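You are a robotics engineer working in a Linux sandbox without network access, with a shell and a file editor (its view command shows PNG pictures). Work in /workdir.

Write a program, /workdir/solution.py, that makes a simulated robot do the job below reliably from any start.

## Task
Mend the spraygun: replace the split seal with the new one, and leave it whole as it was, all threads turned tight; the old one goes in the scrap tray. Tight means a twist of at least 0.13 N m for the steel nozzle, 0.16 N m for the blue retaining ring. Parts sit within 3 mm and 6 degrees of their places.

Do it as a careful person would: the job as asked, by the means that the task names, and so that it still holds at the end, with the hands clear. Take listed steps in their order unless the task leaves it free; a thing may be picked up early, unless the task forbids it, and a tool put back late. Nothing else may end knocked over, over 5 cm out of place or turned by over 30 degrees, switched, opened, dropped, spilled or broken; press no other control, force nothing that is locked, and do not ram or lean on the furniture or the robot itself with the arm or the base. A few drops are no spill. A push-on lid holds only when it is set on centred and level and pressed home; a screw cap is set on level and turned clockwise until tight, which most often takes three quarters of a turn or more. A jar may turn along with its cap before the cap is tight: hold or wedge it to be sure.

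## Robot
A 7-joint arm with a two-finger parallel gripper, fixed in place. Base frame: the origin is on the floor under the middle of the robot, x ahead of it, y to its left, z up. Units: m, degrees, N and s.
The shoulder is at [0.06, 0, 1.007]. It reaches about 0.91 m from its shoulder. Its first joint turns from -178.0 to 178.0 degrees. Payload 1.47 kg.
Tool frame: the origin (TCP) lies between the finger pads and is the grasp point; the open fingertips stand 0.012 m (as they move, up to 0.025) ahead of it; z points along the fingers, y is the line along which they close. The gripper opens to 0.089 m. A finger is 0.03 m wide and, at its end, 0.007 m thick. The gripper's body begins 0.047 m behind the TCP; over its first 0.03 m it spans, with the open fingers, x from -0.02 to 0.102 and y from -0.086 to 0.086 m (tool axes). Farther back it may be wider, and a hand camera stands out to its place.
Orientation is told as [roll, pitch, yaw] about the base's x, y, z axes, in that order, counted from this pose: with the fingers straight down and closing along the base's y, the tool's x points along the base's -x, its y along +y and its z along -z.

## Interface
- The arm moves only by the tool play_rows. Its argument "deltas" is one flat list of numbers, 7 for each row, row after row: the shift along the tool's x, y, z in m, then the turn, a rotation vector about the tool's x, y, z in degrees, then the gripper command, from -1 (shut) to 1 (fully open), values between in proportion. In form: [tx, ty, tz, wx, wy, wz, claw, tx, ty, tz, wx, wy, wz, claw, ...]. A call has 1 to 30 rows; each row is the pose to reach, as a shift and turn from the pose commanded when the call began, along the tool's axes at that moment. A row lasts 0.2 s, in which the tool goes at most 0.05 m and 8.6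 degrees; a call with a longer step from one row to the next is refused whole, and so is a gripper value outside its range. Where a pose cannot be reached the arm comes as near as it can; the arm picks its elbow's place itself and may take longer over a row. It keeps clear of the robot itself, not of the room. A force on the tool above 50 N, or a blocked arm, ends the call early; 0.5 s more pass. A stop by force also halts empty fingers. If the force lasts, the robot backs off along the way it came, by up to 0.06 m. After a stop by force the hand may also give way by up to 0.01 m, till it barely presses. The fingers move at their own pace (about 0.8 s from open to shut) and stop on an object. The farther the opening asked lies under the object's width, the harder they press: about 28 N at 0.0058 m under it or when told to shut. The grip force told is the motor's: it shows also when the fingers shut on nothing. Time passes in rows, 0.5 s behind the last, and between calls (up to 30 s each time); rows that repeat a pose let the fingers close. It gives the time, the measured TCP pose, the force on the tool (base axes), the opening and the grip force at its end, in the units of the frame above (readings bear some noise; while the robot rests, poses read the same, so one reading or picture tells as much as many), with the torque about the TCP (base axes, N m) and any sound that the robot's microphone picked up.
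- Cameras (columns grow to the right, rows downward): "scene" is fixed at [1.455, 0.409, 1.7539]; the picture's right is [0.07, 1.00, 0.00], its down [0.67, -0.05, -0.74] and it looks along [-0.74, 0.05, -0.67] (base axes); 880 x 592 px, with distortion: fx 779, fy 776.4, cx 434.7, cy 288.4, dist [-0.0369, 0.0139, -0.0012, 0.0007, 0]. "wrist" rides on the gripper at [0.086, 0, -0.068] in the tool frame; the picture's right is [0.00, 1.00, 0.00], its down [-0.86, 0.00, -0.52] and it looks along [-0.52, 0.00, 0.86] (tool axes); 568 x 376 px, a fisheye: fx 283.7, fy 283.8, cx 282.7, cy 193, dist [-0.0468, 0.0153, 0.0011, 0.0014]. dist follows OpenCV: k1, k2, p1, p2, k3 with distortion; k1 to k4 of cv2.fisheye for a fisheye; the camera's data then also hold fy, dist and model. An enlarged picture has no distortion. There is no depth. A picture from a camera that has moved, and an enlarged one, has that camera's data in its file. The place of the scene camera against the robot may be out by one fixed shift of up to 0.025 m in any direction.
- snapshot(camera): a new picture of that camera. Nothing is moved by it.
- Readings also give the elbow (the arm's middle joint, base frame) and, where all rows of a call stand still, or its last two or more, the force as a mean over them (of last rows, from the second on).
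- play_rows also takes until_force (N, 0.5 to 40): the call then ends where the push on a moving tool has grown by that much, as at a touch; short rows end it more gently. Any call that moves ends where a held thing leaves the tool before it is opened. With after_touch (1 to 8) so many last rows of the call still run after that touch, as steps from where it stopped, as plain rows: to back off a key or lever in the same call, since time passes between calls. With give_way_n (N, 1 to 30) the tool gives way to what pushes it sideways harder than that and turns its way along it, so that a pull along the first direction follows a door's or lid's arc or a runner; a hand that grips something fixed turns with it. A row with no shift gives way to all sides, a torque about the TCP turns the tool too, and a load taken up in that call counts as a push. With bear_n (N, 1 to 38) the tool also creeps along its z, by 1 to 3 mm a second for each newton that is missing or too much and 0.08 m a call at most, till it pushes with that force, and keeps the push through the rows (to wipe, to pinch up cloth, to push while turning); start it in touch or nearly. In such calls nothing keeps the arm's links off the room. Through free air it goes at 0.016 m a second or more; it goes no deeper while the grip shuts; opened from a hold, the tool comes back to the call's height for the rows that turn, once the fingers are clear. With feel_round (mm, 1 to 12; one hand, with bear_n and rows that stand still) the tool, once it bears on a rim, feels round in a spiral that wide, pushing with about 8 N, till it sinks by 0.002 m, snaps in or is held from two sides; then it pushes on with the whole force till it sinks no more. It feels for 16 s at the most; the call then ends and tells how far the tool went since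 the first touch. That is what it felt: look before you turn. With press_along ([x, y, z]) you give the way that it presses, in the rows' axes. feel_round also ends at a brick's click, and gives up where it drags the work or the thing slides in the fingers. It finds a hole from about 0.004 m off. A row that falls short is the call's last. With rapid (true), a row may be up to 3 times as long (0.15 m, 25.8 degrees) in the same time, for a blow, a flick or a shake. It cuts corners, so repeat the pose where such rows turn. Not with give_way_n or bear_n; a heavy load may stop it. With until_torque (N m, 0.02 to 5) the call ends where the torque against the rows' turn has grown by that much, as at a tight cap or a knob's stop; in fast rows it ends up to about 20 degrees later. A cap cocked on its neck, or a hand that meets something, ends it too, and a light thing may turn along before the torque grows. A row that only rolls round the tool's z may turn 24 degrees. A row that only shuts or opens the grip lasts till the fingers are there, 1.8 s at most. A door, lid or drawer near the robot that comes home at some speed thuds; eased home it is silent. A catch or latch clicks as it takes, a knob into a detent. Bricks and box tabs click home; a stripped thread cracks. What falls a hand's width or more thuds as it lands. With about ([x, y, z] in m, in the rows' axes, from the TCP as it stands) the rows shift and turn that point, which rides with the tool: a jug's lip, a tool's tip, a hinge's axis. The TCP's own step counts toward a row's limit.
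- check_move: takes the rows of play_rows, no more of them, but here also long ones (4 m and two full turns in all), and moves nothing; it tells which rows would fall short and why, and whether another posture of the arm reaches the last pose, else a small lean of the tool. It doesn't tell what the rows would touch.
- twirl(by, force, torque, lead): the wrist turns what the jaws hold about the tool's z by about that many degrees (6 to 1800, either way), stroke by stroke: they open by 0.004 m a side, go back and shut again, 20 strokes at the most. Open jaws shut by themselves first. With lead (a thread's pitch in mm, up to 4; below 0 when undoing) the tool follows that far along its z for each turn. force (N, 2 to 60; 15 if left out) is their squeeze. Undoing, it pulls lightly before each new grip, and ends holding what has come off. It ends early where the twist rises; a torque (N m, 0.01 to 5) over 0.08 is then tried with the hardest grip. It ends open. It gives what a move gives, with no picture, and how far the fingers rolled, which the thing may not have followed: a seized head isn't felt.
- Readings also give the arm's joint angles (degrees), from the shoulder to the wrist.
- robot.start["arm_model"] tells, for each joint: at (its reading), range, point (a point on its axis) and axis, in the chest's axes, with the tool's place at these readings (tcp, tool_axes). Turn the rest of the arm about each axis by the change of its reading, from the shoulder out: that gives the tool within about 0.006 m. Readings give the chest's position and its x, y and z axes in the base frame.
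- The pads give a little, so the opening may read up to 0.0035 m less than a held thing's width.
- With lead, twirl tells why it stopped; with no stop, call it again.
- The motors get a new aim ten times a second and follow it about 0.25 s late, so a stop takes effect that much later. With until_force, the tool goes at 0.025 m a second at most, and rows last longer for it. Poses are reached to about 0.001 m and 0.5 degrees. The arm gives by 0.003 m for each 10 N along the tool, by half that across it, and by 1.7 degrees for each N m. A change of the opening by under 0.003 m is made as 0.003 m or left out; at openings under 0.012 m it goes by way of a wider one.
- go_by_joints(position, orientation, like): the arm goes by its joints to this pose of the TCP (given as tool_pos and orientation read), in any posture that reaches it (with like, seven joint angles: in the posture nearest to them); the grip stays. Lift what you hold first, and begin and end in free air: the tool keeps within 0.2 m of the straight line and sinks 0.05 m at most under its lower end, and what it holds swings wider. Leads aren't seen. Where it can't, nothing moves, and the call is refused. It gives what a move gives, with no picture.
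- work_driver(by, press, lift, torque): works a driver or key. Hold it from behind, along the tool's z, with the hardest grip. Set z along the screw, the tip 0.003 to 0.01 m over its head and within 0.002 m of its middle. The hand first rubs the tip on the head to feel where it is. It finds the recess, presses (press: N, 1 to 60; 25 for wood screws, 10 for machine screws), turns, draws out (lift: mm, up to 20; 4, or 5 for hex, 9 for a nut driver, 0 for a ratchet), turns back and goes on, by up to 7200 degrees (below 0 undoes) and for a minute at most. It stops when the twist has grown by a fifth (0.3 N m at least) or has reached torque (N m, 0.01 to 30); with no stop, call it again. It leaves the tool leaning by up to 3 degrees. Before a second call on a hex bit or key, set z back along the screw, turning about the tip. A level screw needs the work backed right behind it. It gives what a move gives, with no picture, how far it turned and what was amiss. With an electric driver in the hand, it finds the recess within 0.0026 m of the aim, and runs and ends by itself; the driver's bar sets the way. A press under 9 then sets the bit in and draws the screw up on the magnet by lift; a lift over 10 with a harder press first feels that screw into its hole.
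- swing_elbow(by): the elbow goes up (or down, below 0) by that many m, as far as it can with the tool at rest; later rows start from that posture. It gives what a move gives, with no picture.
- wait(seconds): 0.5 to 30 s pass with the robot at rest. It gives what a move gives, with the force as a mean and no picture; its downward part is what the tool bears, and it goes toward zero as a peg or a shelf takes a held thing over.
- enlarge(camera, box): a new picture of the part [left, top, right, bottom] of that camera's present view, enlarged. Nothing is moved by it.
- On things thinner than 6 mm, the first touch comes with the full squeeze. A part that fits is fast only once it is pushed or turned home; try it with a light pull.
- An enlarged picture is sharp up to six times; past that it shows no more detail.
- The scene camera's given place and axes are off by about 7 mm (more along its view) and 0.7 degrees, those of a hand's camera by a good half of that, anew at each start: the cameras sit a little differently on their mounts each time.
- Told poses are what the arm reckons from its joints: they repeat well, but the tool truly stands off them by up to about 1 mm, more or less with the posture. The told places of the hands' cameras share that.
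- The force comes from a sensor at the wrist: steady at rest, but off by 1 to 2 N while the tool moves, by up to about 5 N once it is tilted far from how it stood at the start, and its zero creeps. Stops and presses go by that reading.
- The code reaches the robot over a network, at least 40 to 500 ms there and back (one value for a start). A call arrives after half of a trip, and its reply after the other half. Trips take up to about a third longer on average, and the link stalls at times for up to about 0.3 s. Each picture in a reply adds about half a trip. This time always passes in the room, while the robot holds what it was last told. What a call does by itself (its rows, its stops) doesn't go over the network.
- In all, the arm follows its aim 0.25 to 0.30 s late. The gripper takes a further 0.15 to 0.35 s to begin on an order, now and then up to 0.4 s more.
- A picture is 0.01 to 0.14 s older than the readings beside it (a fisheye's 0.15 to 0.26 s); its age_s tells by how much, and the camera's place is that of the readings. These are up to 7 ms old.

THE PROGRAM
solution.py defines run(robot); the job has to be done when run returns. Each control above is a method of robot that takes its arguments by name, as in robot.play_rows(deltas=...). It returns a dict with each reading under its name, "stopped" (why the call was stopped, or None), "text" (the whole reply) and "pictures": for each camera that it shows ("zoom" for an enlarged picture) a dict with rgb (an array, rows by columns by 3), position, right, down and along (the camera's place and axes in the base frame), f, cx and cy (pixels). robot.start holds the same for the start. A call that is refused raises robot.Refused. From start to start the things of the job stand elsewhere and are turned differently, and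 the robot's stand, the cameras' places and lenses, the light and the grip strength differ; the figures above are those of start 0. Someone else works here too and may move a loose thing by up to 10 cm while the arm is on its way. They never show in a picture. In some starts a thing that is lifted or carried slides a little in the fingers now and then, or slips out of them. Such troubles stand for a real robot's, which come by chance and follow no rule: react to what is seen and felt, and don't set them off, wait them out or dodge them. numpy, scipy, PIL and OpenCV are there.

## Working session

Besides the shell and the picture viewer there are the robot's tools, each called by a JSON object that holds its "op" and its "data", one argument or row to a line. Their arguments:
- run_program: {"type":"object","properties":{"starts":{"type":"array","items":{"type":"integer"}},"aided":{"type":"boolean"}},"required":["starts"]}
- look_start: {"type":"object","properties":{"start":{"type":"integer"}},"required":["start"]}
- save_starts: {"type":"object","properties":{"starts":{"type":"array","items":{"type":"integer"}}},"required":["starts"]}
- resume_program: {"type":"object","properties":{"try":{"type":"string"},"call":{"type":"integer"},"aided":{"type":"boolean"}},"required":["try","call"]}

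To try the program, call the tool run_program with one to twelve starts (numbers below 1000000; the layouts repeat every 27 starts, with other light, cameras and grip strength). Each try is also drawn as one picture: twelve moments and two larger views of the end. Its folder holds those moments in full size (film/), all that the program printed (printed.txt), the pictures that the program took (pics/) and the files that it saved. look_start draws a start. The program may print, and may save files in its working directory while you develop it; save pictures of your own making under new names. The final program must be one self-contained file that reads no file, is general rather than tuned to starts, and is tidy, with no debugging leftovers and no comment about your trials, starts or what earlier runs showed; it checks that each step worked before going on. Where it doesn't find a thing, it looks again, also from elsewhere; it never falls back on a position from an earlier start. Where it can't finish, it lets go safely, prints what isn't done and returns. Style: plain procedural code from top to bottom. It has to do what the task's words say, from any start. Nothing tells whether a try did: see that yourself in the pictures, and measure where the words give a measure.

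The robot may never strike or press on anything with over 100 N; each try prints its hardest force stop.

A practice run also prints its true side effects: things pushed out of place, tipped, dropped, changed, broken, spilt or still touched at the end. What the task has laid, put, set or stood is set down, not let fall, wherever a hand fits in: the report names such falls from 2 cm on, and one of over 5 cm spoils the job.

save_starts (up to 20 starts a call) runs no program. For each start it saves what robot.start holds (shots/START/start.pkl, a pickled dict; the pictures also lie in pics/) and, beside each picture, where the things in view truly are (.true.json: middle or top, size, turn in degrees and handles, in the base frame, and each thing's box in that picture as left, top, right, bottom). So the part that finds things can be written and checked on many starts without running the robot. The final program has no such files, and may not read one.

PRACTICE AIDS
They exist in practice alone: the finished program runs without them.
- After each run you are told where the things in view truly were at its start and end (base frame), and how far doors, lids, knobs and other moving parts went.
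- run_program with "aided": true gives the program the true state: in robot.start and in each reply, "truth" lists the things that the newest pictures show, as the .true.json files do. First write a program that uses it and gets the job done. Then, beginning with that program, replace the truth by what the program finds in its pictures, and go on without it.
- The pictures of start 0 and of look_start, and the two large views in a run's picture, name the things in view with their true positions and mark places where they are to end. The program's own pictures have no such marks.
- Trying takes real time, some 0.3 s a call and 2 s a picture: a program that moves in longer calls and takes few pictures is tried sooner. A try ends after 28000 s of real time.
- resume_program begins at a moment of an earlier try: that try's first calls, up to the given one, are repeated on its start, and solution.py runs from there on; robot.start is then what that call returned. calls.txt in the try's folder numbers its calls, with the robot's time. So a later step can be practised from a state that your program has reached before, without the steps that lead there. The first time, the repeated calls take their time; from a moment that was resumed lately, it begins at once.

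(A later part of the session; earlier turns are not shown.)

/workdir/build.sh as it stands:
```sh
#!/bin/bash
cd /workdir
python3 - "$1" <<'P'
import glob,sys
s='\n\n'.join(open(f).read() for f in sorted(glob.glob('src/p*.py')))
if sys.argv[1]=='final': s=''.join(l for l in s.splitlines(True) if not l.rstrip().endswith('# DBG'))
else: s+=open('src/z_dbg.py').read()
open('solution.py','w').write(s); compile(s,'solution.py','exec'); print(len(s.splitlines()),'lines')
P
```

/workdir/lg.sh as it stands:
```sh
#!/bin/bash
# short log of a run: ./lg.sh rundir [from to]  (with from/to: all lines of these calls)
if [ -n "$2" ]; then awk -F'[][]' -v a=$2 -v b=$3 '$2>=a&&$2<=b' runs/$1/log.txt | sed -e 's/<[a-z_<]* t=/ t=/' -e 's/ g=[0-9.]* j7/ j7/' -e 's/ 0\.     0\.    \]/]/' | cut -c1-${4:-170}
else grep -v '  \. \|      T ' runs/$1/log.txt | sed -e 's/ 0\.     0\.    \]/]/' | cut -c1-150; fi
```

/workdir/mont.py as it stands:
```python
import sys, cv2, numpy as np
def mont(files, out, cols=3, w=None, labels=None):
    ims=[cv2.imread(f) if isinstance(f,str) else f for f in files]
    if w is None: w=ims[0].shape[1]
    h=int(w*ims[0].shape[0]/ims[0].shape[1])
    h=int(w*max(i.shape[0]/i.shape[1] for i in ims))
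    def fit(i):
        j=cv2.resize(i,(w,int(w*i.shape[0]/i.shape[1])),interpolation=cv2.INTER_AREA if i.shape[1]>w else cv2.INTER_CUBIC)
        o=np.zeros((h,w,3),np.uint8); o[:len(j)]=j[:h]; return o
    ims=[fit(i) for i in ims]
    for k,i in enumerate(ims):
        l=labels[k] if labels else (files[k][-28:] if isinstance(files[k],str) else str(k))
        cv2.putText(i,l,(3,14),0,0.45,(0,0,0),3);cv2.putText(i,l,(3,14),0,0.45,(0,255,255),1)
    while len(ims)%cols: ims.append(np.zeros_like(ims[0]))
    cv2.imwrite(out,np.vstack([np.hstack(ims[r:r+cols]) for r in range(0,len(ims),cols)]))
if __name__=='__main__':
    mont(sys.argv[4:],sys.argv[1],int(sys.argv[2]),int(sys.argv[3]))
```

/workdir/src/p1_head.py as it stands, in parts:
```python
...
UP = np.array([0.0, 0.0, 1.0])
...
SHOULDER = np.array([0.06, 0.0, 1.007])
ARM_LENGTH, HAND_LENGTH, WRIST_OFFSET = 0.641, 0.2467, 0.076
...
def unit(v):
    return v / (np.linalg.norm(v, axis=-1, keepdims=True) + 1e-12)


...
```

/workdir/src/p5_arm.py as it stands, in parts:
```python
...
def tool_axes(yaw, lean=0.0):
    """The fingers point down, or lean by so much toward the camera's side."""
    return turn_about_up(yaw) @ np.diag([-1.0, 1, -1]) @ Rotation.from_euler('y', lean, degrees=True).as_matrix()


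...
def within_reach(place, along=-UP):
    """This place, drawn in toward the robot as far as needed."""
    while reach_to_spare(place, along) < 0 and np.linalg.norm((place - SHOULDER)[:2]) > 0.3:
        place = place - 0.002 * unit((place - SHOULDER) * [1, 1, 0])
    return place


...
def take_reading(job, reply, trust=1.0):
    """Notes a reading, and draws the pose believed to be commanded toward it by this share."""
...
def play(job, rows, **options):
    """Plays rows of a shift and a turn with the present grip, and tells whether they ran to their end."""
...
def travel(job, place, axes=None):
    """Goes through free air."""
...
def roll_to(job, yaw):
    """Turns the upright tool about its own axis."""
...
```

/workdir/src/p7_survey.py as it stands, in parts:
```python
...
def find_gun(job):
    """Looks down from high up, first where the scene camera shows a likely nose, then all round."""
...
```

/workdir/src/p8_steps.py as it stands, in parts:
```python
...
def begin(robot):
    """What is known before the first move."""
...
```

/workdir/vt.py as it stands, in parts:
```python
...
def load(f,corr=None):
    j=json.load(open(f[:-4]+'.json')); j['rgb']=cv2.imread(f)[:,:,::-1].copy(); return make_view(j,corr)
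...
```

View /workdir/runs/018_start34/film.png

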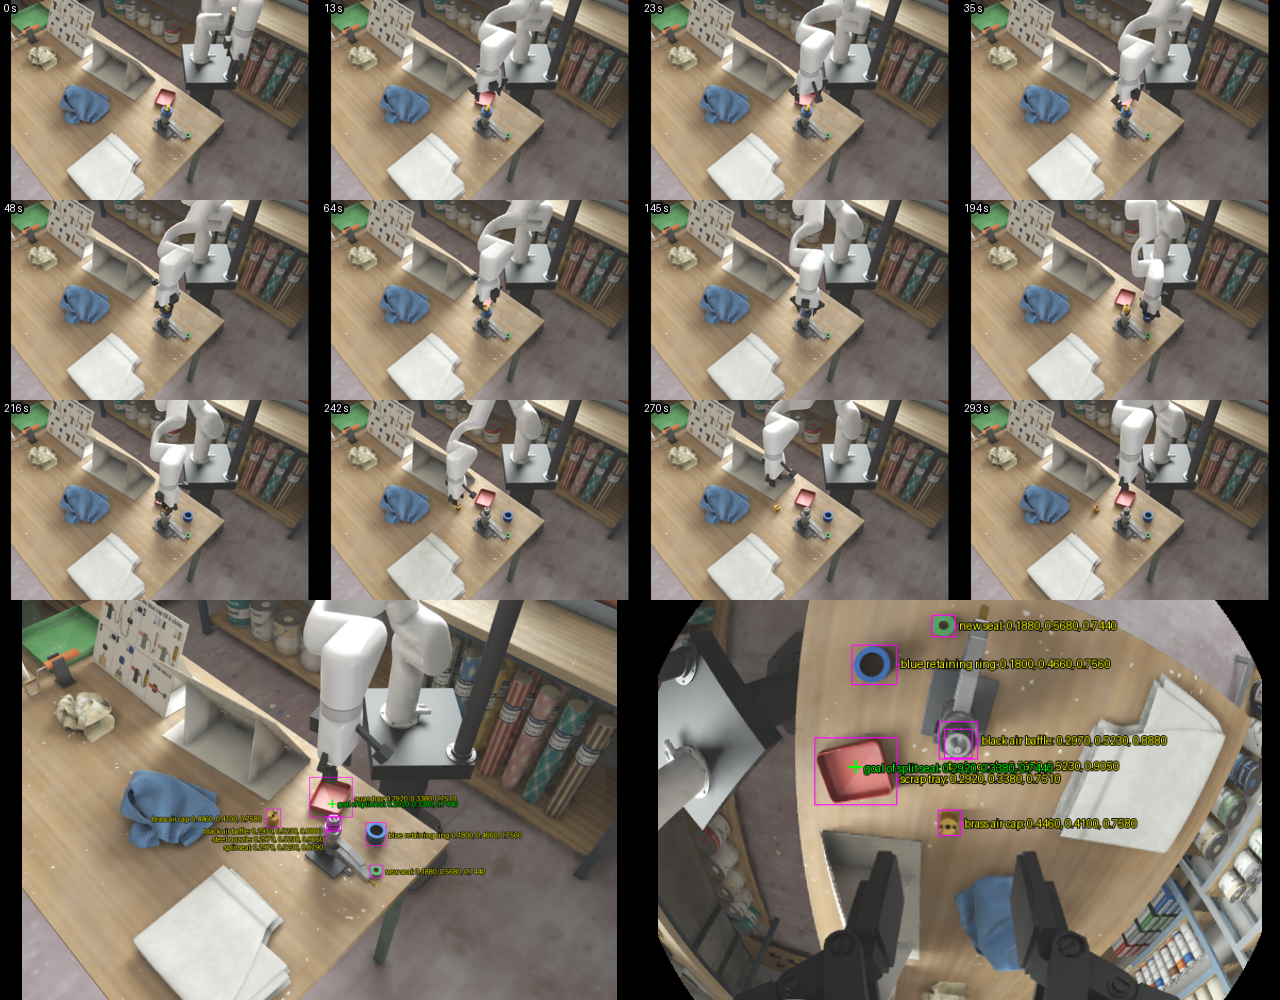

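```bash
cd /workdir && ls runs/018_start34/film; sed -n 100,108p runs/018_start34/calls.txt | cut -c1-300; grep -n 'stopped in row 11' runs/018_start34/log.txt | head -3 | cut -c1-700; python3 -c "
import json
for t in json.load(open([f for f in __import__('glob').glob('shots/7/pics/*scene*.true.json')][0])): print(t)
" | cut -c1-260
```

```text
00_0s.png
01_13s.png
02_23s.png
03_35s.png
04_48s.png
05_64s.png
06_145s.png
07_194s.png
08_216s.png
09_242s.png
10_270s.png
11_293s.png
100 240.1 s enlarge
101 242.3 s play_rows
102 242.4 s enlarge
103 243.8 s play_rows
104 247.5 s play_rows
105 248.4 s play_rows
106 251.5 s play_rows
107 252.6 s play_rows
108 253.5 s play_rows
130:[105]   . feel_down<pick_up<remove t=247.5 p=[0.4457, 0.405, 0.8089] o=[2.3, -0.9, -32.2] F=[0.0, -0.1, -0.4] M=-0.01 w=0.0481 g=0.1 j7=-86.7 stopped in row 11: the arm was blocked (forearm on something outside); {'the forearm leant on something, up to 58 N': '', 'hardest press of base, trunk or arm so far': '58 N', 'stops so far': 1}
149:[119]   . feel_down<pick_up<remove t=265.1 p=[0.45, 0.4109, 0.8088] o=[2.2, -1.2, -31.6] F=[0.5, 0.0, -0.4] M=-0.01 w=0.0481 g=0.1 j7=-86.7 stopped in row 11: the arm was blocked (forearm on something outside); {'the forearm leant on something, up to 58 N': '', 'hardest press of base, trunk or arm so far': '58 N', 'stops so far': 2}
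time_s
things
```

View /workdir/runs/018_start34/film/09_242s.png

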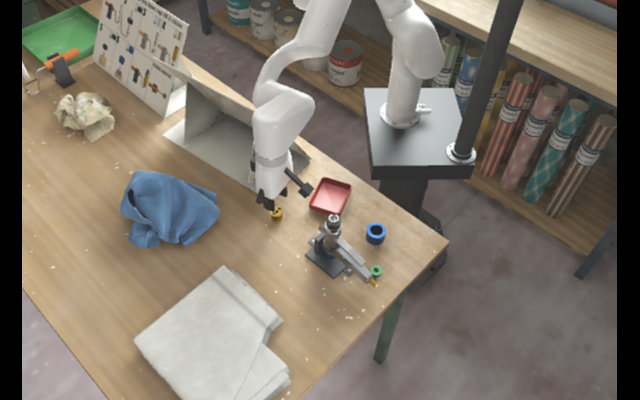

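```bash
cd /workdir && python3 -c "
import json,glob,pickle
for t in json.load(open(glob.glob('shots/7/pics/*scene*.true.json')[0]))['things']: print(t)
s=pickle.load(open('shots/7/start.pkl','rb'))
print(s['arm_model']); print({k:v for k,v in s.items() if k not in ('pictures','arm_model','text')})
" | cut -c1-1600
```

```text
{'name': 'new seal', 'centre': [0.188, 0.568, 0.744], 'size': [0.03, 0.03, 0.008], 'yaw': 147.0, 'tilt': 0, 'foot_top_z': [0.74, 0.748], 'box': [527, 446, 552, 471]}
{'name': 'brass air cap', 'centre': [0.297, 0.523, 0.911], 'size': [0.038, 0.038, 0.036], 'yaw': -45.0, 'tilt': 0, 'foot_top_z': [0.893, 0.929], 'box': [435, 320, 464, 357]}
{'name': 'steel nozzle', 'centre': [0.297, 0.523, 0.905], 'size': [0.023, 0.023, 0.024], 'yaw': -45.0, 'tilt': 0, 'foot_top_z': [0.893, 0.916], 'box': [446, 333, 452, 338]}
{'name': 'blue retaining ring', 'centre': [0.297, 0.523, 0.883], 'size': [0.049, 0.049, 0.033], 'yaw': -45.0, 'tilt': 0, 'foot_top_z': [0.867, 0.9], 'box': [427, 333, 472, 381]}
{'name': 'scrap tray', 'top': [0.292, 0.338, 0.744], 'size': [0.08, 0.1], 'yaw': -23.0}
{'at': [97.51, -10.48, 1.67, 90.04, 0.3, 100.38, -80.74], 'range': [[-175.0, 175.0], [-116.0, 118.0], [-175.0, 175.0], [-3.0, 181.0], [-175.0, 175.0], [-95.0, 178.0], [-175.0, 175.0]], 'point': [[0.06, 0.0, 0.0], [0.06, 0.0, 0.0], [0.067, -0.0529, 0.2881], [0.0587, -0.0019, 0.2977], [0.0066, 0.3167, 0.4359], [0.0066, 0.3167, 0.4359], [-0.0056, 0.3918, 0.339]], 'axis': [[0.0, 0.0, 1.0], [-0.9914, -0.1307, 0.0], [0.0238, -0.1804, 0.9833], [-0.9872, -0.1591, -0.0053], [-0.1575, 0.9708, 0.1811], [-0.9871, -0.1601, -0.0001], [-0.0001, 0.001, -1.0]], 'slides': [False, False, False, False, False, False, False], 'tcp': [-0.0056, 0.3919, 0.1892], 'tool_axes': [[-1.0, 0.0008, 0.0001], [0.0008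, 1.0, 0.001], [-0.0001, 0.001, -1.0]]}
{'stopped': None, 'clock': 0.0, 'tool_pos': [-0.0055, 0.392, 1.1962], 'orientation': [0.1, 0.0, 0.0], 'force': [0.0, 0.0, 0.0], 'moment': [0.0, 0.0, 0.0], 'opening': 0.0889, 'gripper_force': 0.1, 'joint angles': [97.5, -10.5, 1.7, 90.0, 0.3, 100.4, -80.7], 'elbow': [0.0591, -0.0021, 1.3051], 'chest position': [0.0, 0.0, 1.0071], 'chest axes': [[1.0, 0.0, 0.0], [0.0, 1.0, 0.0], [0.0, 0.0, 1.0]]}
```

```bash
cd /workdir && grep -c SLIP runs/01[78]_start*/log.txt; grep -h 'SLIP\|TWIST\|LOWERED\|FELT' runs/018_start{27,39,42,43,47}/log.txt | cut -c1-170; ./lg.sh 018_start35 | head -30
```

```text
runs/017_start30/log.txt:0
runs/018_start27/log.txt:0
runs/018_start34/log.txt:1
runs/018_start35/log.txt:1
runs/018_start39/log.txt:0
runs/018_start42/log.txt:0
runs/018_start43/log.txt:0
runs/018_start47/log.txt:0
runs/018_start53/log.txt:1
[190] LOWERED new seal [ 0.5995  0.2177 18.1045] 18.1045
[191] FELT new seal [-0.6005 -0.4823  0.9045] 0.9045 [-0.001, -0.0015, -0.0002]
[214] LOWERED baffle [0.2211 0.512  0.3725] 0.3725
[236] LOWERED nozzle [-0.0692  0.4711  3.5299] 0.5299
[267] TWIST nozzle 0.2275 [0.13, 0.13, 0.17, 0.17, 0.17, 0.2, 0.26]
[291] LOWERED air cap [-0.107   0.0826  0.2656] 0.2656
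[318] LOWERED retaining ring [-0.2051 -0.2876  5.4052] 0.2052
[346] TWIST retaining ring 0.25 [0.2, 0.24, 0.24, 0.26]
[192] LOWERED new seal [0.5998 0.0602 0.9863] 0.9863
[216] LOWERED baffle [ 0.1276 -0.0753  0.5613] 0.5613
[256] LOWERED nozzle [ 0.0137 -0.0769  3.351 ] 0.351
[292] TWIST nozzle 0.225 [0.08, 0.07, 0.09, 0.09, 0.12, 0.07, 0.07, 0.1, 0.11, 0.15, 0.18, 0.21, 0.24]
[317] LOWERED air cap [ 0.4215 -0.1205  0.1845] 0.1845
[333] LOWERED air cap [0.7547 0.3396 0.7774] 0.7774
[357] LOWERED retaining ring [ 0.0112  0.0554 20.92  ] 15.72
[358] FELT retaining ring [-0.0888  1.6554  7.82  ] 2.62 [-0.0003, 0.0015, -0.0128]
[408] TWIST retaining ring 0.2608 [0.03, 0.04, 0.05, 0.05, 0.03, 0.03, 0.05, 0.03, 0.04, 0.04, -0.02, 0.02, 0.03, 0.03, 0.08, 0.12, 0.14, 0.17, 0.22, 0.25, -0.02, 0.04, 0
[198] LOWERED new seal [ 0.1544  0.7038 28.4355] 28.4355
[199] FELT new seal [ 4.5544 -0.9962  2.6355] 2.6355 [0.0034, -0.0009, -0.0261]
[224] LOWERED baffle [0.3639 0.1579 0.6528] 0.6528
[246] LOWERED nozzle [ 0.1033 -0.388   3.298 ] 0.298
[284] TWIST nozzle 0.22 [0.1, 0.08, 0.1, 0.1, 0.08, 0.14, 0.1, 0.08, 0.12, 0.12, 0.16, 0.2, 0.18, 0.26]
[307] LOWERED air cap [0.4491 0.3947 0.5059] 0.5059
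[330] LOWERED retaining ring [0.2892 0.041  4.6881] -0.5119
[360] TWIST retaining ring 0.28 [0.16, 0.16, 0.18, 0.19, 0.24, 0.27, 0.28]
[195] LOWERED new seal [ 0.1753  0.4336 -0.1139] -0.1139
[236] LOWERED baffle [-0.2241 -0.2358  0.6606] 0.6606
[259] LOWERED nozzle [0.5285 0.1111 3.6393] 0.6393
[291] TWIST nozzle 0.2275 [0.08, 0.08, 0.11, 0.11, 0.15, 0.17, 0.19, 0.21, 0.25]
[314] LOWERED air cap [ 0.4541 -0.3101  0.6315] 0.6315
[337] LOWERED retaining ring [ 0.3689  0.952  20.4634] 15.2634
[338] FELT retaining ring [ 2.0689 -0.748   8.3634] 3.1634 [0.0012, -0.001, -0.0122]
[367] TWIST retaining ring 0.265 [0.16, 0.17, 0.19, 0.21, 0.25, 0.28]
[189] LOWERED new seal [0.109  0.6851 0.5153] 0.5153
[212] LOWERED baffle [0.0431 0.4742 0.6359] 0.6359
[236] LOWERED nozzle [-0.4717  0.0356  3.5669] 0.5669
[288] TWIST nozzle 0.235 [0.0, 0.01, 0.01, 0.0, 0.02, -0.03, 0.02, 0.01, 0.02, 0.02, -0.02, 0.02, 0.0, 0.02, 0.01, 0.04, 0.04, 0.03, 0.06, 0.07, 0.06, 0.09, 0.11, 0.14, 0
[310] LOWERED air cap [0.6775 0.4125 0.3609] 0.3609
[337] LOWERED retaining ring [ 0.2875 -0.3086  4.6608] -0.5392
[389] TWIST retaining ring 0.2875 [0.02, 0.04, 0.06, 0.04, 0.03, 0.03, 0.03, 0.02, 0.04, 0.03, 0.03, 0.03, 0.03, 0.05, 0.03, 0.05, 0.03, 0.05, -0.0, 0.03, 0.07, 0.1, 0.14
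[5] FIT nose [0.1865 0.6281 0.8634] d [ 0.4 -4.9  9.4] q 0.91 like 1.0 
[31] mount [0.1913 0.6289 0.8684] [ 0.0025  0.001  -0.005   0.0023  0.0016  0.0067] 0.9061
[37] mount [0.1913 0.6289 0.866 ] [ 0.0024 -0.0003 -0.0029  0.0023  0.0022  0.0055] 0.906
[37] spin air cap 135.0 135.0
[37] gun [0.1913 0.6289 0.866 ] 315.0 {'air cap': np.float64(135.0)} (array([0.1095, 0.521 , 0.739 ]), 151.3895721435547)
[41] FIT bench new seal [0.0688 0.6702 0.7388] d [-0.   1.3 -0.2] q 0.74 like 0.84 [-0.68 -0.2   0.12]
[44] FIT gun retaining ring [0.1909 0.6288 0.866 ] d [-0.4 -0.1  0. ] q 0.73 like 0.66 [-0.42  0.48 -0.47]
[50] TWIRL {'by': -1800, 'force': 60, 'lead': -1.5} None -841.0 6
[53] FIT gun retaining ring [0.191  0.629  0.8694] d [-0.3  0.1  3.4] q 0.76 like 0.66 [-0.45  0.54 -0.31]
[59] TWIRL {'by': -1800, 'force': 60, 'lead': -1.5} it has come off its thread and is still held -360.0 3
[61] SLIP retaining ring
[64] FIT gun retaining ring [0.191  0.6276 0.882 ] d [-0.3 -1.3 16. ] q 0.4 like 0.91 [-0.5   0.62 -0.36]
[68] FIT bench retaining ring [0.206  0.6734 0.7392] d [-0.3 -0.5  0.2] q 0.32 like 0.64 [-0.16  0.41 -0.4 ]
[69] FIT bench retaining ring [0.2236 0.745  0.739 ] d [-7.7 -8.9  0. ] q 0.27 like 0.34 [-0.11  0.16 -0.11]
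[70] FIT bench retaining ring [0.4899 0.4565 0.7384] d [-3.9  2.6 -0.6] q 0.24 like 0.84 [-0.34  0.4  -0.33]
[75] FIT bench retaining ring [0.2294 0.6721 0.7388] d [ 8.1  8.2 -0.2] q 0.18 like 0.62 [-0.21  0.35 -0.22]
[76] FIT bench retaining ring [0.4868 0.459  0.7395] d [-7.   5.1  0.5] q 0.19 like 0.81 [-0.36  0.4  -0.31]
[77] FIT bench retaining ring [0.5548 0.4263 0.7394] d [ 3.5 -2.6  0.5] q 0.15 like 1.0 [-0.36  0.4  -0.14]
[83] FIT bench retaining ring [0.2056 0.6118 0.7397] d [-3.3  7.9  0.8] q 0.27 like 0.62 [-0.28  0.4  -0.23]
[84] FIT bench retaining ring [0.5171 0.5786 0.7391] d [-4.2  4.7  0.1] q 0.26 like 0.78 [-0.37  0.41 -0.29]
[85] FIT bench retaining ring [0.488  0.4676 0.7391] d [-5.8  3.7  0.1] q 0.16 like 0.41 [-0.16  0.22 -0.43]
[91] FIT bench retaining ring [0.5043 0.461  0.7389] d [-7.1 -0.4 -0. ] q 0.18 like 1.0 [-0.38  0.4  -0.15]
[92] FIT bench retaining ring [0.1643 0.6187 0.739 ] d [ 7.9 -0.2  0.1] q 0.2 like 0.63 [-0.22  0.37 -0.3 ]
[93] FIT bench retaining ring [0.5446 0.4354 0.739 ] d [-6.7 -8.5  0.1] q 0.18 like 0.75 [-0.35  0.39 -0.13]
[99] FIT bench retaining ring [0.1744 0.657  0.7392] d [ 3.1 -6.9  0.2] q 0.29 like 0.25 [-0.14  0.22 -0.2 ]
[100] FIT bench retaining ring [0.1693 0.7083 0.7397] d [ 5.5 -8.1  0.7] q 0.25 like 0.47 [-0.16  0.18 -0.17]
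[101] FIT bench retaining ring [0.1361 0.7039 0.7392] d [ 7.3 -7.5  0.3] q 0.25 like 0.19 [ 0.03 -0.35 -0.09]
[105] FIT bench retaining ring [0.1694 0.6633 0.7392] d [ 3.1 -5.6  0.2] q 0.37 like 0.27 [-0.14  0.27 -0.29]
[106] FIT bench retaining ring [0.1593 0.7179 0.7396] d [ 3.  -8.5  0.7] q 0.27 like 0.47 [-0.19  0.21 -0.13]
[107] FIT bench retaining ring [0.1243 0.7164 0.7389] d [-2.1 -7.5 -0.1] q 0.19 like 0.41 [-0.1   0.15 -0.16]
```

```bash
cd /workdir && ./lg.sh 018_start35 59 64 220; ./lg.sh 018_start42 196 206 200; ./lg.sh 018_start27 | tail -12; python3 mont.py v/a.png 3 420 runs/018_start35/fit_064*.jpg $(ls runs/018_start27/fit_*gun_air_cap.jpg | tail -1) runs/018_start53/fit_124*.jpg
```

```text
[59]   . twirl t=189.0 p=[0.1914, 0.6289, 0.9053] o=[0.2, -0.3, 79.4] F=[0.1, -0.1, -0.5] M=0.02 w=0.0488 j7=-163.1 it has come off its thread and is still held {'fingers rolled': -360.0, 'strokes': 3}
[59]       T blue retaining ring [0.191, 0.629, 0.893] 77.0 0 [0.876, 0.909]
[59] TWIRL {'by': -1800, 'force': 60, 'lead': -1.5} it has come off its thread and is still held -360.0 3
[60]   . lift_off t=192.5 p=[0.1918, 0.6288, 0.9671] o=[0.2, -0.3, 79.4] F=[0.3, -0.1, -0.4] M=0.01 w=0.0488 j7=-165.2  
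[60]       T blue retaining ring [0.191, 0.629, 0.955] 77.0 0 [0.938, 0.971]
[61]   . travel t=193.9 p=[0.1918, 0.6287, 0.9748] o=[0.2, -0.3, 79.4] F=[0.1, 0.0, 0.0] M=0.02 w=0.038 j7=-165.4 stopped in row 2: the held thing left the tool; the commanded pose is  
[61]       T blue retaining ring [0.191, 0.63, 0.902] 73.0 9 [0.88, 0.923]
[61] SLIP retaining ring
[62]   . open_to t=195.9 p=[0.1921, 0.6286, 0.9747] o=[0.2, -0.3, 79.3] F=[0.0, -0.2, -0.1] M=0.02 w=0.0888 j7=-165.4  
[63]   . travel t=197.1 p=[0.1912, 0.6289, 0.9558] o=[0.2, -0.3, 79.4] F=[0.1, -0.3, 0.2] M=0.02 w=0.0888 j7=-164.8  
[64] FIT gun retaining ring [0.191  0.6276 0.882 ] d [-0.3 -1.3 16. ] q 0.4 like 0.91 [-0.5   0.62 -0.36]
[196]   . travel t=598.4 p=[0.5731, -0.0384, 0.9338] o=[-0.1, 9.9, 175.8] F=[-0.4, 0.4, 3.5] M=0.02 w=0.0296 j7=-0.1  
[196]       T new seal [0.577, -0.039, 0.909] -15.0 23 [0.899, 0.919]
[197]   . travel t=599.6 p=[0.5734, -0.0384, 0.9337] o=[0.2, 9.6, 175.8] F=[0.7, 0.4, 7.0] M=0.02 w=0.0296 j7=0.2  
[198]   . feel_down t=601.5 p=[0.572, -0.0378, 0.9292] o=[0.2, 9.6, 175.9] F=[-0.5, -0.4, 0.6] M=0.02 w=0.0293 j7=0.2 stopped in row 6: the force on the tool changed by as much as was aske 
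[198]       T new seal [0.576, -0.039, 0.905] -17.0 1 [0.901, 0.909]
[198] LOWERED new seal [ 0.1544  0.7038 28.4355] 28.4355
[199]   . lower_onto_gun t=608.2 p=[0.5764, -0.0395, 0.9034] o=[-0.2, 9.2, 175.4] F=[-0.5, -0.2, 1.3] M=0.01 w=0.0293 j7=0.3 stopped in row 5: it sank and bears again, or is held from two sides;  {'th
[199]       T new seal [0.58, -0.04, 0.879] -18.0 0 [0.875, 0.883]
[199] FELT new seal [ 4.5544 -0.9962  2.6355] 2.6355 [0.0034, -0.0009, -0.0261]
[200]   . open_to t=609.6 p=[0.5764, -0.0395, 0.9033] o=[-0.2, 9.2, 175.4] F=[-0.3, -0.2, 0.1] M=0.01 w=0.0444 j7=0.3  
[201]   . open_to t=611.3 p=[0.5765, -0.0395, 0.9033] o=[-0.2, 9.2, 175.4] F=[0.1, 0.0, 0.0] M=0.0 w=0.0884 j7=0.3  
[202]   . travel t=612.7 p=[0.5804, -0.0388, 0.9567] o=[0.0, -0.1, 175.4] F=[-0.2, -0.3, -0.5] M=0.01 w=0.0884 j7=0.6  
[203] FIT gun new seal [ 0.5805 -0.0396  0.8753  0.      0.    ] d [ 0.6 -0.5  0.1] q 0.88 like 0.81 [-0.64 -0.17  0.04]
[203] grasp 0.009 baffle lean 0.0 off 0 foot [0.     0.     0.0262] -184.3725 0.05
[204]   . travel t=615.4 p=[0.5799, -0.0389, 0.9748] o=[0.0, -0.1, 175.3] F=[-0.5, -0.2, -0.1] M=0.01 w=0.0884 j7=0.6  
[205]   . travel t=617.6 p=[0.4807, -0.1791, 0.9752] o=[0.0, 0.0, 175.4] F=[-0.6, -0.3, 0.4] M=0.01 w=0.0884 j7=-18.2  
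[206]   . open_to t=619.3 p=[0.4806, -0.1791, 0.9752] o=[0.0, 0.0, 175.4] F=[-0.3, 0.0, 0.2] M=0.02 w=0.0496 j7=-18.2  
[302] FIT bench old seal [0.3524 0.567  0.7399] d [ 4.6  0.6 -0. ] q 0.25 like 0.0 [-0.15  0.22 -0.4 ]
[303] FIT bench retaining ring [0.4493 0.486  0.7399] d [0.3 0.8 0.1] q 0.98 like 1.0 [-0.51  0.51  0.07]
[305] FIT bench retaining ring [0.4489 0.4854 0.7401] d [-0.5 -0.6  0.2] q 0.97 like 1.0 [-0.55  0.55 -0.04]
[314] FIT hand retaining ring [ 0.3683  0.5938  0.9469 -0.0008 -0.0034] d [-0.4 -0.6  0.3] q 0.99 like 1.0 [-0.47  0.57 -0.26]
[314]    shift in tool [ 0.2196 -0.659  -0.2869] lean -0.0992
[318] LOWERED retaining ring [-0.2051 -0.2876  5.4052] 0.2052
[322] FIT gun retaining ring [0.3674 0.5939 0.8718] d [-0.4 -0.   4.9] q 0.78 like 0.66 [-0.46  0.48 -0.07]
[329] TWIRL {'by': 1800, 'force': 10, 'lead': 1.5, 'torque': 0.07} the twist at the wrist rose to the torque asked for 1043.0 8
[332] FIT gun retaining ring [0.3678 0.5939 0.8669] d [-0.  0.  0.] q 0.79 like 0.66 [-0.45  0.51 -0.47]
[346] TWIST retaining ring 0.25 [0.2, 0.24, 0.24, 0.26]
[349] FIT gun retaining ring [0.3676 0.5939 0.8669] d [-0.2  0.   0. ] q 0.77 like 0.66 [-0.45  0.45 -0.01]
[352] FIT gun air cap [0.3679 0.5939 0.893 ] d [ 0.1 -0.   0.1] q 0.61 like 0.22 [-0.14 -0.15  0.3 ]
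```

View /workdir/v/a.png

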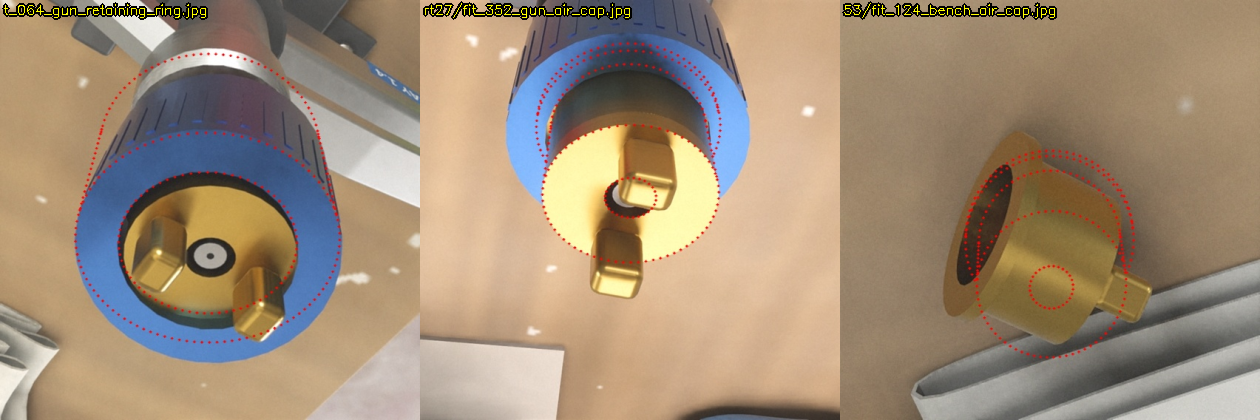

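```bash
cd /workdir && ./lg.sh 018_start34 59 71 150 | grep -v 'T leaf'; ./lg.sh 018_start42 184 196 150; python3 -c "import mujoco" ; nproc
```

```text
[59]   . twirl t=182.4 p=[0.2979, 0.5227, 0.906] o=[-0.3, 0.0, 75.3] F=[-0.2, 0.1, -0.7] M=0.0 w=0.0475 j7=-170.7 it has come off its thread and is st
[59]       T blue retaining ring [0.297, 0.523, 0.893] 88.0 0 [0.876, 0.91]
[59] TWIRL {'by': -1800, 'force': 60, 'lead': -1.5} it has come off its thread and is still held -360.0 3
[60]   . lift_off t=186.0 p=[0.2984, 0.5226, 0.9682] o=[-0.3, 0.0, 75.3] F=[0.0, -0.4, -0.7] M=0.0 w=0.0473 j7=-173.0  
[60]       T brass air cap [0.298, 0.524, 0.911] -46.0 0 [0.893, 0.929]
[60]       T blue retaining ring [0.298, 0.524, 0.937] 91.0 0 [0.921, 0.954]
[61]   . travel t=187.1 p=[0.2984, 0.5226, 0.9746] o=[-0.3, 0.0, 75.2] F=[0.0, -0.2, -0.8] M=0.0 w=0.0473 j7=-173.2  
[61]       T blue retaining ring [0.298, 0.524, 0.944] 91.0 0 [0.927, 0.96]
[62] FIT hand retaining ring [ 0.2973  0.518   0.9368  0.0141 -0.0091] d [-1.3 -4.5 -8.8] q 0.25 like 0.56 [-0.27  0.44 -0.82]
[62]    shift in tool [4.709  0.0972 8.7903] lean -0.9156
[62] parking [0.1784 0.4625 0.7397] 35.4667 0.1505
[63]   . roll_to t=189.4 p=[0.2976, 0.5231, 0.9755] o=[-0.2, -0.3, 36.0] F=[0.2, -0.2, -0.7] M=0.0 w=0.0473 j7=-136.6  
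[63]       T blue retaining ring [0.298, 0.524, 0.944] 51.0 0 [0.928, 0.961]
[64]   . travel t=191.3 p=[0.1788, 0.4621, 0.9743] o=[0.1, 0.1, 35.4] F=[0.0, -0.1, -0.8] M=0.0 w=0.0473 j7=-138.3  
[64]       T brass air cap [0.298, 0.524, 0.911] -99.0 0 [0.893, 0.929]
[64]       T blue retaining ring [0.18, 0.464, 0.943] 51.0 8 [0.923, 0.964]
[66]   . travel t=194.1 p=[0.1803, 0.4646, 0.787] o=[0.1, -0.1, 35.4] F=[3.1, -0.4, 7.9] M=0.04 w=0.0473 j7=-118.9  
[66]       T blue retaining ring [0.181, 0.466, 0.757] 51.0 0 [0.74, 0.773]
[67]   . travel t=195.2 p=[0.18, 0.4644, 0.787] o=[0.2, -0.5, 35.4] F=[4.8, 1.5, 11.2] M=0.05 w=0.0473 j7=-118.5  
[67]       T blue retaining ring [0.181, 0.466, 0.757] 50.0 0 [0.74, 0.773]
[68]   . feel_down t=196.5 p=[0.1796, 0.4641, 0.7871] o=[0.1, -0.6, 35.4] F=[0.0, -1.2, 2.0] M=-0.01 w=0.0473 j7=-118.4 stopped in row 3: the force on
[68]       T blue retaining ring [0.18, 0.465, 0.756] 51.0 0 [0.74, 0.773]
[69]   . open_to t=198.0 p=[0.1796, 0.4641, 0.787] o=[0.1, -0.6, 35.4] F=[0.0, -0.1, -0.2] M=0.0 w=0.0648 j7=-118.4  
[69]       T blue retaining ring [0.18, 0.466, 0.756] 50.0 0 [0.74, 0.773]
[70]   . travel t=199.3 p=[0.1798, 0.4643, 0.8416] o=[0.1, -0.6, 35.4] F=[0.2, -0.1, -0.3] M=0.0 w=0.0648 j7=-124.4  
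[71] FIT bench retaining ring [0.1814 0.4653 0.7398] d [3.  2.8 0.1] q 1.0 like 1.0 [-0.49  0.64 -0.53]
[184] FIT bench new seal [0.5549 0.0799 0.7405] d [0.4 0.8 0.3] q 0.75 like 0.72 [-0.62 -0.15  0.15]
[185]   . travel t=581.2 p=[0.5521, 0.0795, 0.8238] o=[-0.1, 7.7, 175.6] F=[-0.4, -0.2, 0.4] M=0.01 w=0.0455 j7=19.2  
[186] FIT bench new seal [0.5547 0.0796 0.7401] d [-0.2 -0.3 -0.3] q 0.55 like 0.47 [-0.21  0.08 -0.09]
[187]   . travel t=583.0 p=[0.551, 0.0803, 0.8076] o=[0.2, 8.1, 175.7] F=[-0.1, -0.2, 0.1] M=0.0 w=0.0455 j7=20.8  
[188]   . feel_down t=586.0 p=[0.5515, 0.0808, 0.7686] o=[0.2, 8.2, 175.7] F=[-0.7, -0.2, 0.0] M=0.01 w=0.0455 j7=22.7  
[189]   . close_on t=588.0 p=[0.5513, 0.0808, 0.7687] o=[0.1, 8.1, 175.7] F=[-0.2, -0.4, 0.8] M=0.01 w=0.0296 j7=22.5  
[189]       T new seal [0.555, 0.08, 0.744] -13.0 0 [0.74, 0.748]
[190]   . close_on t=589.2 p=[0.5512, 0.0808, 0.7687] o=[0.1, 8.1, 175.7] F=[-0.3, -0.2, 0.9] M=0.01 w=0.0296 j7=22.5  
[191]   . travel t=591.7 p=[0.5512, 0.0801, 0.9749] o=[0.1, 8.0, 175.7] F=[-0.3, -0.5, 0.1] M=0.01 w=0.0296 j7=15.7  
[191]       T new seal [0.554, 0.08, 0.95] -15.0 27 [0.94, 0.961]
[192]   . travel t=593.7 p=[0.5798, -0.0401, 0.975] o=[-0.1, 0.0, 175.6] F=[-0.5, -0.4, -0.5] M=0.0 w=0.0296 j7=0.1  
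[192]       T new seal [0.579, -0.04, 0.95] -16.0 35 [0.938, 0.962]
[193]   . travel t=595.2 p=[0.5798, -0.0385, 0.9749] o=[-0.2, 8.0, 175.7] F=[-0.2, -0.4, 0.1] M=0.01 w=0.0296 j7=0.0  
[193]       T new seal [0.583, -0.039, 0.95] -15.0 27 [0.94, 0.96]
[194] FIT hand new seal [ 0.5873 -0.039   0.9491  0.0053  0.0249] d [ 4.  -0.4  2.2] q 0.52 like 1.0 [-0.47 -0.07 -0.39]
[194]    shift in tool [ 4.2953  0.0647 -1.5999] lean -1.4433
[195]   . travel t=597.1 p=[0.5721, -0.0384, 0.9341] o=[-0.1, 9.6, 175.7] F=[0.0, -0.4, 0.1] M=0.01 w=0.0296 j7=0.0  
[195]       T new seal [0.576, -0.039, 0.909] -15.0 24 [0.9, 0.919]
[196]   . travel t=598.4 p=[0.5731, -0.0384, 0.9338] o=[-0.1, 9.9, 175.8] F=[-0.4, 0.4, 3.5] M=0.02 w=0.0296 j7=-0.1  
[196]       T new seal [0.577, -0.039, 0.909] -15.0 23 [0.899, 0.919]
2
```

```bash
cd /workdir
mkdir -p x && python3 - <<'E'
s=open('build.sh').read()
s=s.replace("else: s+=open('src/z_dbg.py').read()","else: s+=open('src/z_dbg.py').read()+(open(sys.argv[1]).read() if sys.argv[1] else '')")
open('build.sh','w').write(s)
E
cat > x/elbow.py <<'E'


def off_plane(job):
    fl = job.at - HAND_LENGTH * job.axes[:, 2] - SHOULDER
    e = np.array(job.reading['elbow']) - SHOULDER
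    return round(float(np.cross(unit(fl * [1, 1, 0]), e)[2]), 3), round(float(e[2]), 3), job.reading['joint angles'], job.reading['clock']
def run(robot):
    job = begin(robot)
    find_gun(job)
    def say(t): print(t, *off_plane(job))
    def swing():
        r = robot.swing_elbow(by=0.2); p = job.at; take_reading(job, r); say('  swung %s %s' % ((1000 * (job.at - p)).round(1), r['stopped']))
    hi = job.gun + 0.2 * UP; lo = job.gun + 0.11 * UP
    travel(job, within_reach(hi), tool_axes(job.neutral)); say('start')
    travel(job, lo); say('low')
    roll_to(job, job.neutral + 90); say('roll 90')
    roll_to(job, job.neutral + 150); say('roll 150')
    travel(job, within_reach(hi)); say('up')
    travel(job, lo); say('down')
    for i in range(3): play(job, np.zeros((10, 6)))
    say('rest')
    swing()
    travel(job, within_reach(hi)); say('up')
    travel(job, lo); say('down')
    roll_to(job, job.neutral); say('roll 0')
    travel(job, within_reach(hi)); say('up')
    travel(job, lo); say('down')
    swing()
    roll_to(job, job.neutral - 90); say('roll -90')
    swing()
    near = lo + 0.2 * unit((SHOULDER - lo) * [1, 1, 0]) + 0.03 * UP
    travel(job, near); say('in')
    travel(job, lo); say('out')
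    for tw in (0, 90, 180):
      for lean in (45, -28):
        roll_to(job, job.neutral + min(tw, 140)); travel(job, job.gun + 0.16 * UP, tool_axes(job.yaw, lean)); say(f'tw {tw} lean {lean}'); y = job.yaw
        travel(job, job.gun + 0.16 * UP, tool_axes(job.neutral + min(tw, 140))); print('   yaw told', round(y - job.neutral, 1))
    print(robot.swing_elbow(by=0.2)['text'])
E
./build.sh x/elbow.py
```

```text
1357 lines
```

{"op": "run_program", "data": {
  "starts": [34],
  "aided": true
}}

```text
start 34: the program ran to its end; ended at 76 s after 40 calls; force stops 0; side effects: none; picture: runs/019_start34/film.png
truly, at the start (base frame, m): new seal middle [0.188, 0.568, 0.744], turned 147.0 degrees; brass air cap middle [0.297, 0.523, 0.911], turned -45.0 degrees; blue retaining ring middle [0.297, 0.523, 0.883], turned -45.0 degrees; scrap tray top [0.292, 0.338, 0.744], turned -23.0 degrees
truly, at the end (base frame, m): new seal middle [0.188, 0.568, 0.744], turned 147.0 degrees; brass air cap middle [0.297, 0.523, 0.911], turned -45.0 degrees; steel nozzle middle [0.297, 0.523, 0.905], turned -45.0 degrees; blue retaining ring middle [0.297, 0.523, 0.883], turned -45.0 degrees; scrap tray top [0.292, 0.338, 0.744], turned -23.0 degrees; scrap tray middle [0.292, 0.338, 0.751], turned -23.0 degrees; folded white shorts middle [0.543, 0.766, 0.764], turned 136.0 degrees; folded white shorts middle [0.538, 0.781, 0.748], turned 134.0 degrees
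start 0.006 0.259 [69.7, 19.2, -5.4, 76.4, 1.7, 84.2, -0.9] 8.1
low 0.006 0.26 [69.2, 19.1, -4.4, 91.2, 1.5, 69.7, -0.8] 9.6
roll 90 -0.007 0.259 [60.6, 19.2, 5.8, 91.0, -2.0, 69.9, -88.9] 11.5
roll 150 -0.014 0.259 [55.7, 19.5, 11.7, 91.0, -4.2, 70.0, -147.2] 13.1
up -0.014 0.259 [55.6, 19.7, 12.9, 76.0, -4.3, 84.8, -147.1] 14.6
down -0.016 0.258 [54.2, 19.8, 13.6, 90.8, -4.8, 70.1, -146.6] 16.3
rest -0.016 0.258 [54.2, 19.8, 13.5, 90.8, -4.8, 70.1, -146.6] 24.5
  swung [0. 0. 0.] None -0.016 0.258 [54.2, 19.8, 13.5, 90.8, -4.8, 70.1, -146.6] 25.6
up -0.012 0.259 [57.1, 19.7, 10.9, 76.0, -3.7, 84.6, -147.6] 27.1
down -0.015 0.259 [55.8, 19.6, 11.6, 90.9, -4.1, 70.0, -147.1] 28.6
roll 0 0.008 0.259 [70.4, 19.5, -5.9, 90.8, 2.1, 69.9, -1.1] 31.1
up 0.005 0.259 [69.3, 19.3, -5.0, 76.2, 1.7, 84.5, -0.8] 32.9
down 0.01 0.259 [71.8, 19.4, -7.6, 91.0, 2.7, 69.9, -1.6] 34.6
  swung [0.  0.1 0.3] None 0.009 0.259 [71.8, 19.3, -7.6, 91.0, 2.7, 69.9, -1.6] 35.6
roll -90 0.02 0.259 [79.1, 19.8, -16.3, 91.0, 5.7, 69.9, 86.3] 37.5
  swung [0.  0.  0.1] None 0.02 0.259 [79.1, 19.8, -16.3, 91.0, 5.7, 69.9, 86.2] 38.6
in -0.032 0.291 [83.6, -21.4, -15.8, 131.2, -6.2, 69.5, 95.6] 40.9
out 0.024 0.258 [81.5, 20.3, -19.3, 90.9, 6.9, 69.9, 85.6] 43.2
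tw 0 lean 45 -0.001 0.296 [69.7, -4.6, -4.2, 134.1, 0.8, 5.8, -1.1] 47.5
   yaw told 0.1
tw 0 lean -28 0.002 0.131 [66.9, 53.9, -6.1, 24.7, 4.7, 122.6, -1.4] 51.6
   yaw told 0.0
tw 90 lean 45 -0.01 0.241 [43.3, 25.8, 7.0, 81.6, 39.9, 87.9, -112.6] 57.7
   yaw told 90.0
tw 90 lean -28 -0.004 0.253 [74.8, 21.6, 2.3, 82.5, -28.5, 83.3, -73.1] 62.0
   yaw told 90.0
tw 180 lean 45 -0.006 0.119 [55.3, 56.5, 11.8, 22.6, 8.8, 123.6, -138.0] 68.0
   yaw told 139.8
tw 180 lean -28 -0.006 0.289 [64.1, 4.1, 7.8, 110.3, -27.5, 49.0, -118.7] 72.7
   yaw told 140.1
clock: 75.5
tool_pos: [0.2972, 0.5191, 1.0239]
orientation: [0.1, -0.4, 25.7]
force: [-0.1, 0.0, -0.2]
moment: [-0.01, -0.02, 0.0]
opening: 0.0888
gripper_force: 0.2
joint angles: [58.3, 18.5, 8.9, 84.2, -3.1, 77.2, -138.3]
elbow: [0.1281, 0.125, 1.2679]
out of reach, approached as far as the arm can: row 1
chest position: [-0.0, -0.0001, 1.007]
chest axes: [[1.0, 0.0, 0.0], [0.0, 1.0, 0.0], [0.0, 0.0, 1.0]]
```

```bash
cd /workdir && cp -r src src_v1 && for k in 'hand retaining' 'hand air' 'hand nozzle' 'hand baffle' 'hand old' 'hand new' 'bench retaining' 'bench air' 'bench nozzle' 'bench baffle' 'bench old' 'bench new' 'gun retaining' 'gun air' 'gun nozzle' 'gun baffle' 'gun old' 'gun new'; do echo -n "$k: "; grep -h "FIT $k" runs/017_start30/log.txt runs/018_start{27,39,42,43,47}/log.txt | sed -e 's/.* q \([0-9.]*\) like \([0-9.]*\).*/\1/' | sort -n | tr '\n' ' ' | cut -c1-150; done; for s in 27 39 42 43 47; do grep 'T black air' runs/018_start$s/log.txt | sed -n '1p;$p' | cut -c1-80; done; grep -h 'grasp' runs/018_start{27,39,42,43,47}/log.txt | grep -v 'lean 0.0 off 0 ' | cut -c1-120; python3 - <<'E'
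import json,glob,numpy as np
out=[]
for s in range(27):
    T={t['name']:t for f in glob.glob(f'shots/{s}/pics/*.true.json') for t in json.load(open(f))['things']}
    c=T['blue retaining ring']['centre']; out.append(round(float(np.hypot(c[0]-.06,c[1])),3))
print(out)
E
```

```text
hand retaining: 0.95 0.96 0.97 0.97 0.97 0.98 0.98 0.99 0.99 0.99 0.99 0.99 
hand air: 0.84 0.87 0.89 0.89 0.89 0.91 0.91 0.92 0.92 0.92 0.93 0.93 0.94 
hand nozzle: 0.83 0.84 0.9 0.93 0.93 0.93 0.94 0.94 0.94 0.96 0.96 0.97 
hand baffle: 0.95 0.96 0.96 0.96 0.97 0.97 0.97 0.97 0.98 0.98 0.98 1.0 
hand old: 0.95 0.96 0.97 0.98 0.98 1.0 
hand new: 0.52 0.97 0.97 0.97 0.98 0.99 
bench retaining: 0.91 0.94 0.95 0.95 0.96 0.96 0.96 0.97 0.97 0.97 0.97 0.97 0.98 0.98 0.98 0.99 0.99 1.0 
bench air: 0.84 0.87 0.88 0.89 0.9 0.9 0.9 0.92 0.92 0.92 0.92 0.93 0.93 0.94 0.94 0.94 0.95 0.95 
bench nozzle: 0.23 0.23 0.29 0.79 0.81 0.83 0.86 0.87 0.87 0.87 0.88 0.89 0.91 0.92 0.93 0.93 0.93 0.93 0.94 0.94 0.95 0.95 0.97 0.97 0.97 
bench baffle: 0.95 0.96 0.97 0.97 0.98 0.98 0.98 0.98 0.99 0.99 0.99 0.99 0.99 0.99 0.99 0.99 0.99 0.99 0.99 1.0 1.0 1.0 
bench old: 0.13 0.14 0.17 0.17 0.2 0.2 0.2 0.21 0.21 0.22 0.25 0.28 0.28 0.3 0.32 0.34 0.34 0.35 0.35 0.36 0.37 0.41 0.43 0.45 0.96 0.96 0.97 0.99 0.99 0.99 1.0 
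bench new: 0.44 0.55 0.59 0.75 0.87 0.95 0.98 0.98 0.99 0.99 0.99 0.99 0.99 0.99 0.99 0.99 1.0 1.0 1.0 1.0 
gun retaining: 0.69 0.72 0.73 0.75 0.75 0.75 0.76 0.76 0.76 0.76 0.77 0.77 0.77 0.78 0.78 0.78 0.79 0.79 0.79 0.79 0.8 0.8 0.8 0.8 0.81 0.81 0.82 0.82 0.84 0.85 0.85
gun air: 0.52 0.61 0.63 0.68 0.69 0.9 0.91 0.92 0.92 0.93 0.94 0.94 0.94 0.94 0.94 0.95 0.95 0.96 
gun nozzle: 0.72 0.72 0.75 0.75 0.77 0.83 0.88 0.88 0.88 0.88 0.89 0.9 0.9 0.9 0.91 0.91 0.91 0.91 0.92 0.92 0.93 0.93 0.93 0.93 0.93 0.93 0.94 0.94 0.95 0.95 
gun baffle: 0.85 0.88 0.89 0.89 0.89 0.89 0.9 0.91 0.91 0.91 0.92 0.92 
gun old: 0.83 0.86 0.86 0.86 0.86 0.88 
gun new: 0.83 0.86 0.86 0.86 0.88 0.88 
[63]       T black air baffle [0.368, 0.594, 0.888] -45.0 0 [0.883, 0.893]
[214]       T black air baffle [0.368, 0.594, 0.888] -45.0 0 [0.883, 0.893]
[78]       T black air baffle [0.537, 0.156, 0.888] 45.0 0 [0.883, 0.893]
[216]       T black air baffle [0.538, 0.156, 0.888] 45.0 0 [0.883, 0.893]
[85]       T black air baffle [0.58, -0.04, 0.888] -90.0 0 [0.883, 0.893]
[224]       T black air baffle [0.58, -0.04, 0.888] -90.0 0 [0.883, 0.893]
[80]       T black air baffle [0.58, 0.241, 0.888] -45.0 0 [0.883, 0.893]
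[236]       T black air baffle [0.579, 0.24, 0.888] -45.0 0 [0.883, 0.893]
[65]       T black air baffle [0.368, 0.594, 0.888] -45.0 0 [0.883, 0.893]
[212]       T black air baffle [0.368, 0.594, 0.888] -45.0 0 [0.883, 0.893]
[169] grasp 0.0039 new seal lean 8.0 off 0 foot [-0.0005  0.      0.0282] -140.136 0.046
[177] grasp -0.009 new seal lean 8.0 off 0 foot [-0.0005  0.      0.0282] -184.3725 0.046
[177] grasp 0.0041 new seal lean 0.0 off -0.008 foot [-0.008   0.      0.0261] -95.2977 0.046
[0.669, 0.561, 0.661, 0.549, 0.528, 0.607, 0.642, 0.574, 0.642, 0.528, 0.544, 0.528, 0.502, 0.594, 0.661, 0.522, 0.573, 0.617, 0.617, 0.649, 0.669, 0.574, 0.64, 0.559, 0.528, 0.511, 0.626]
```

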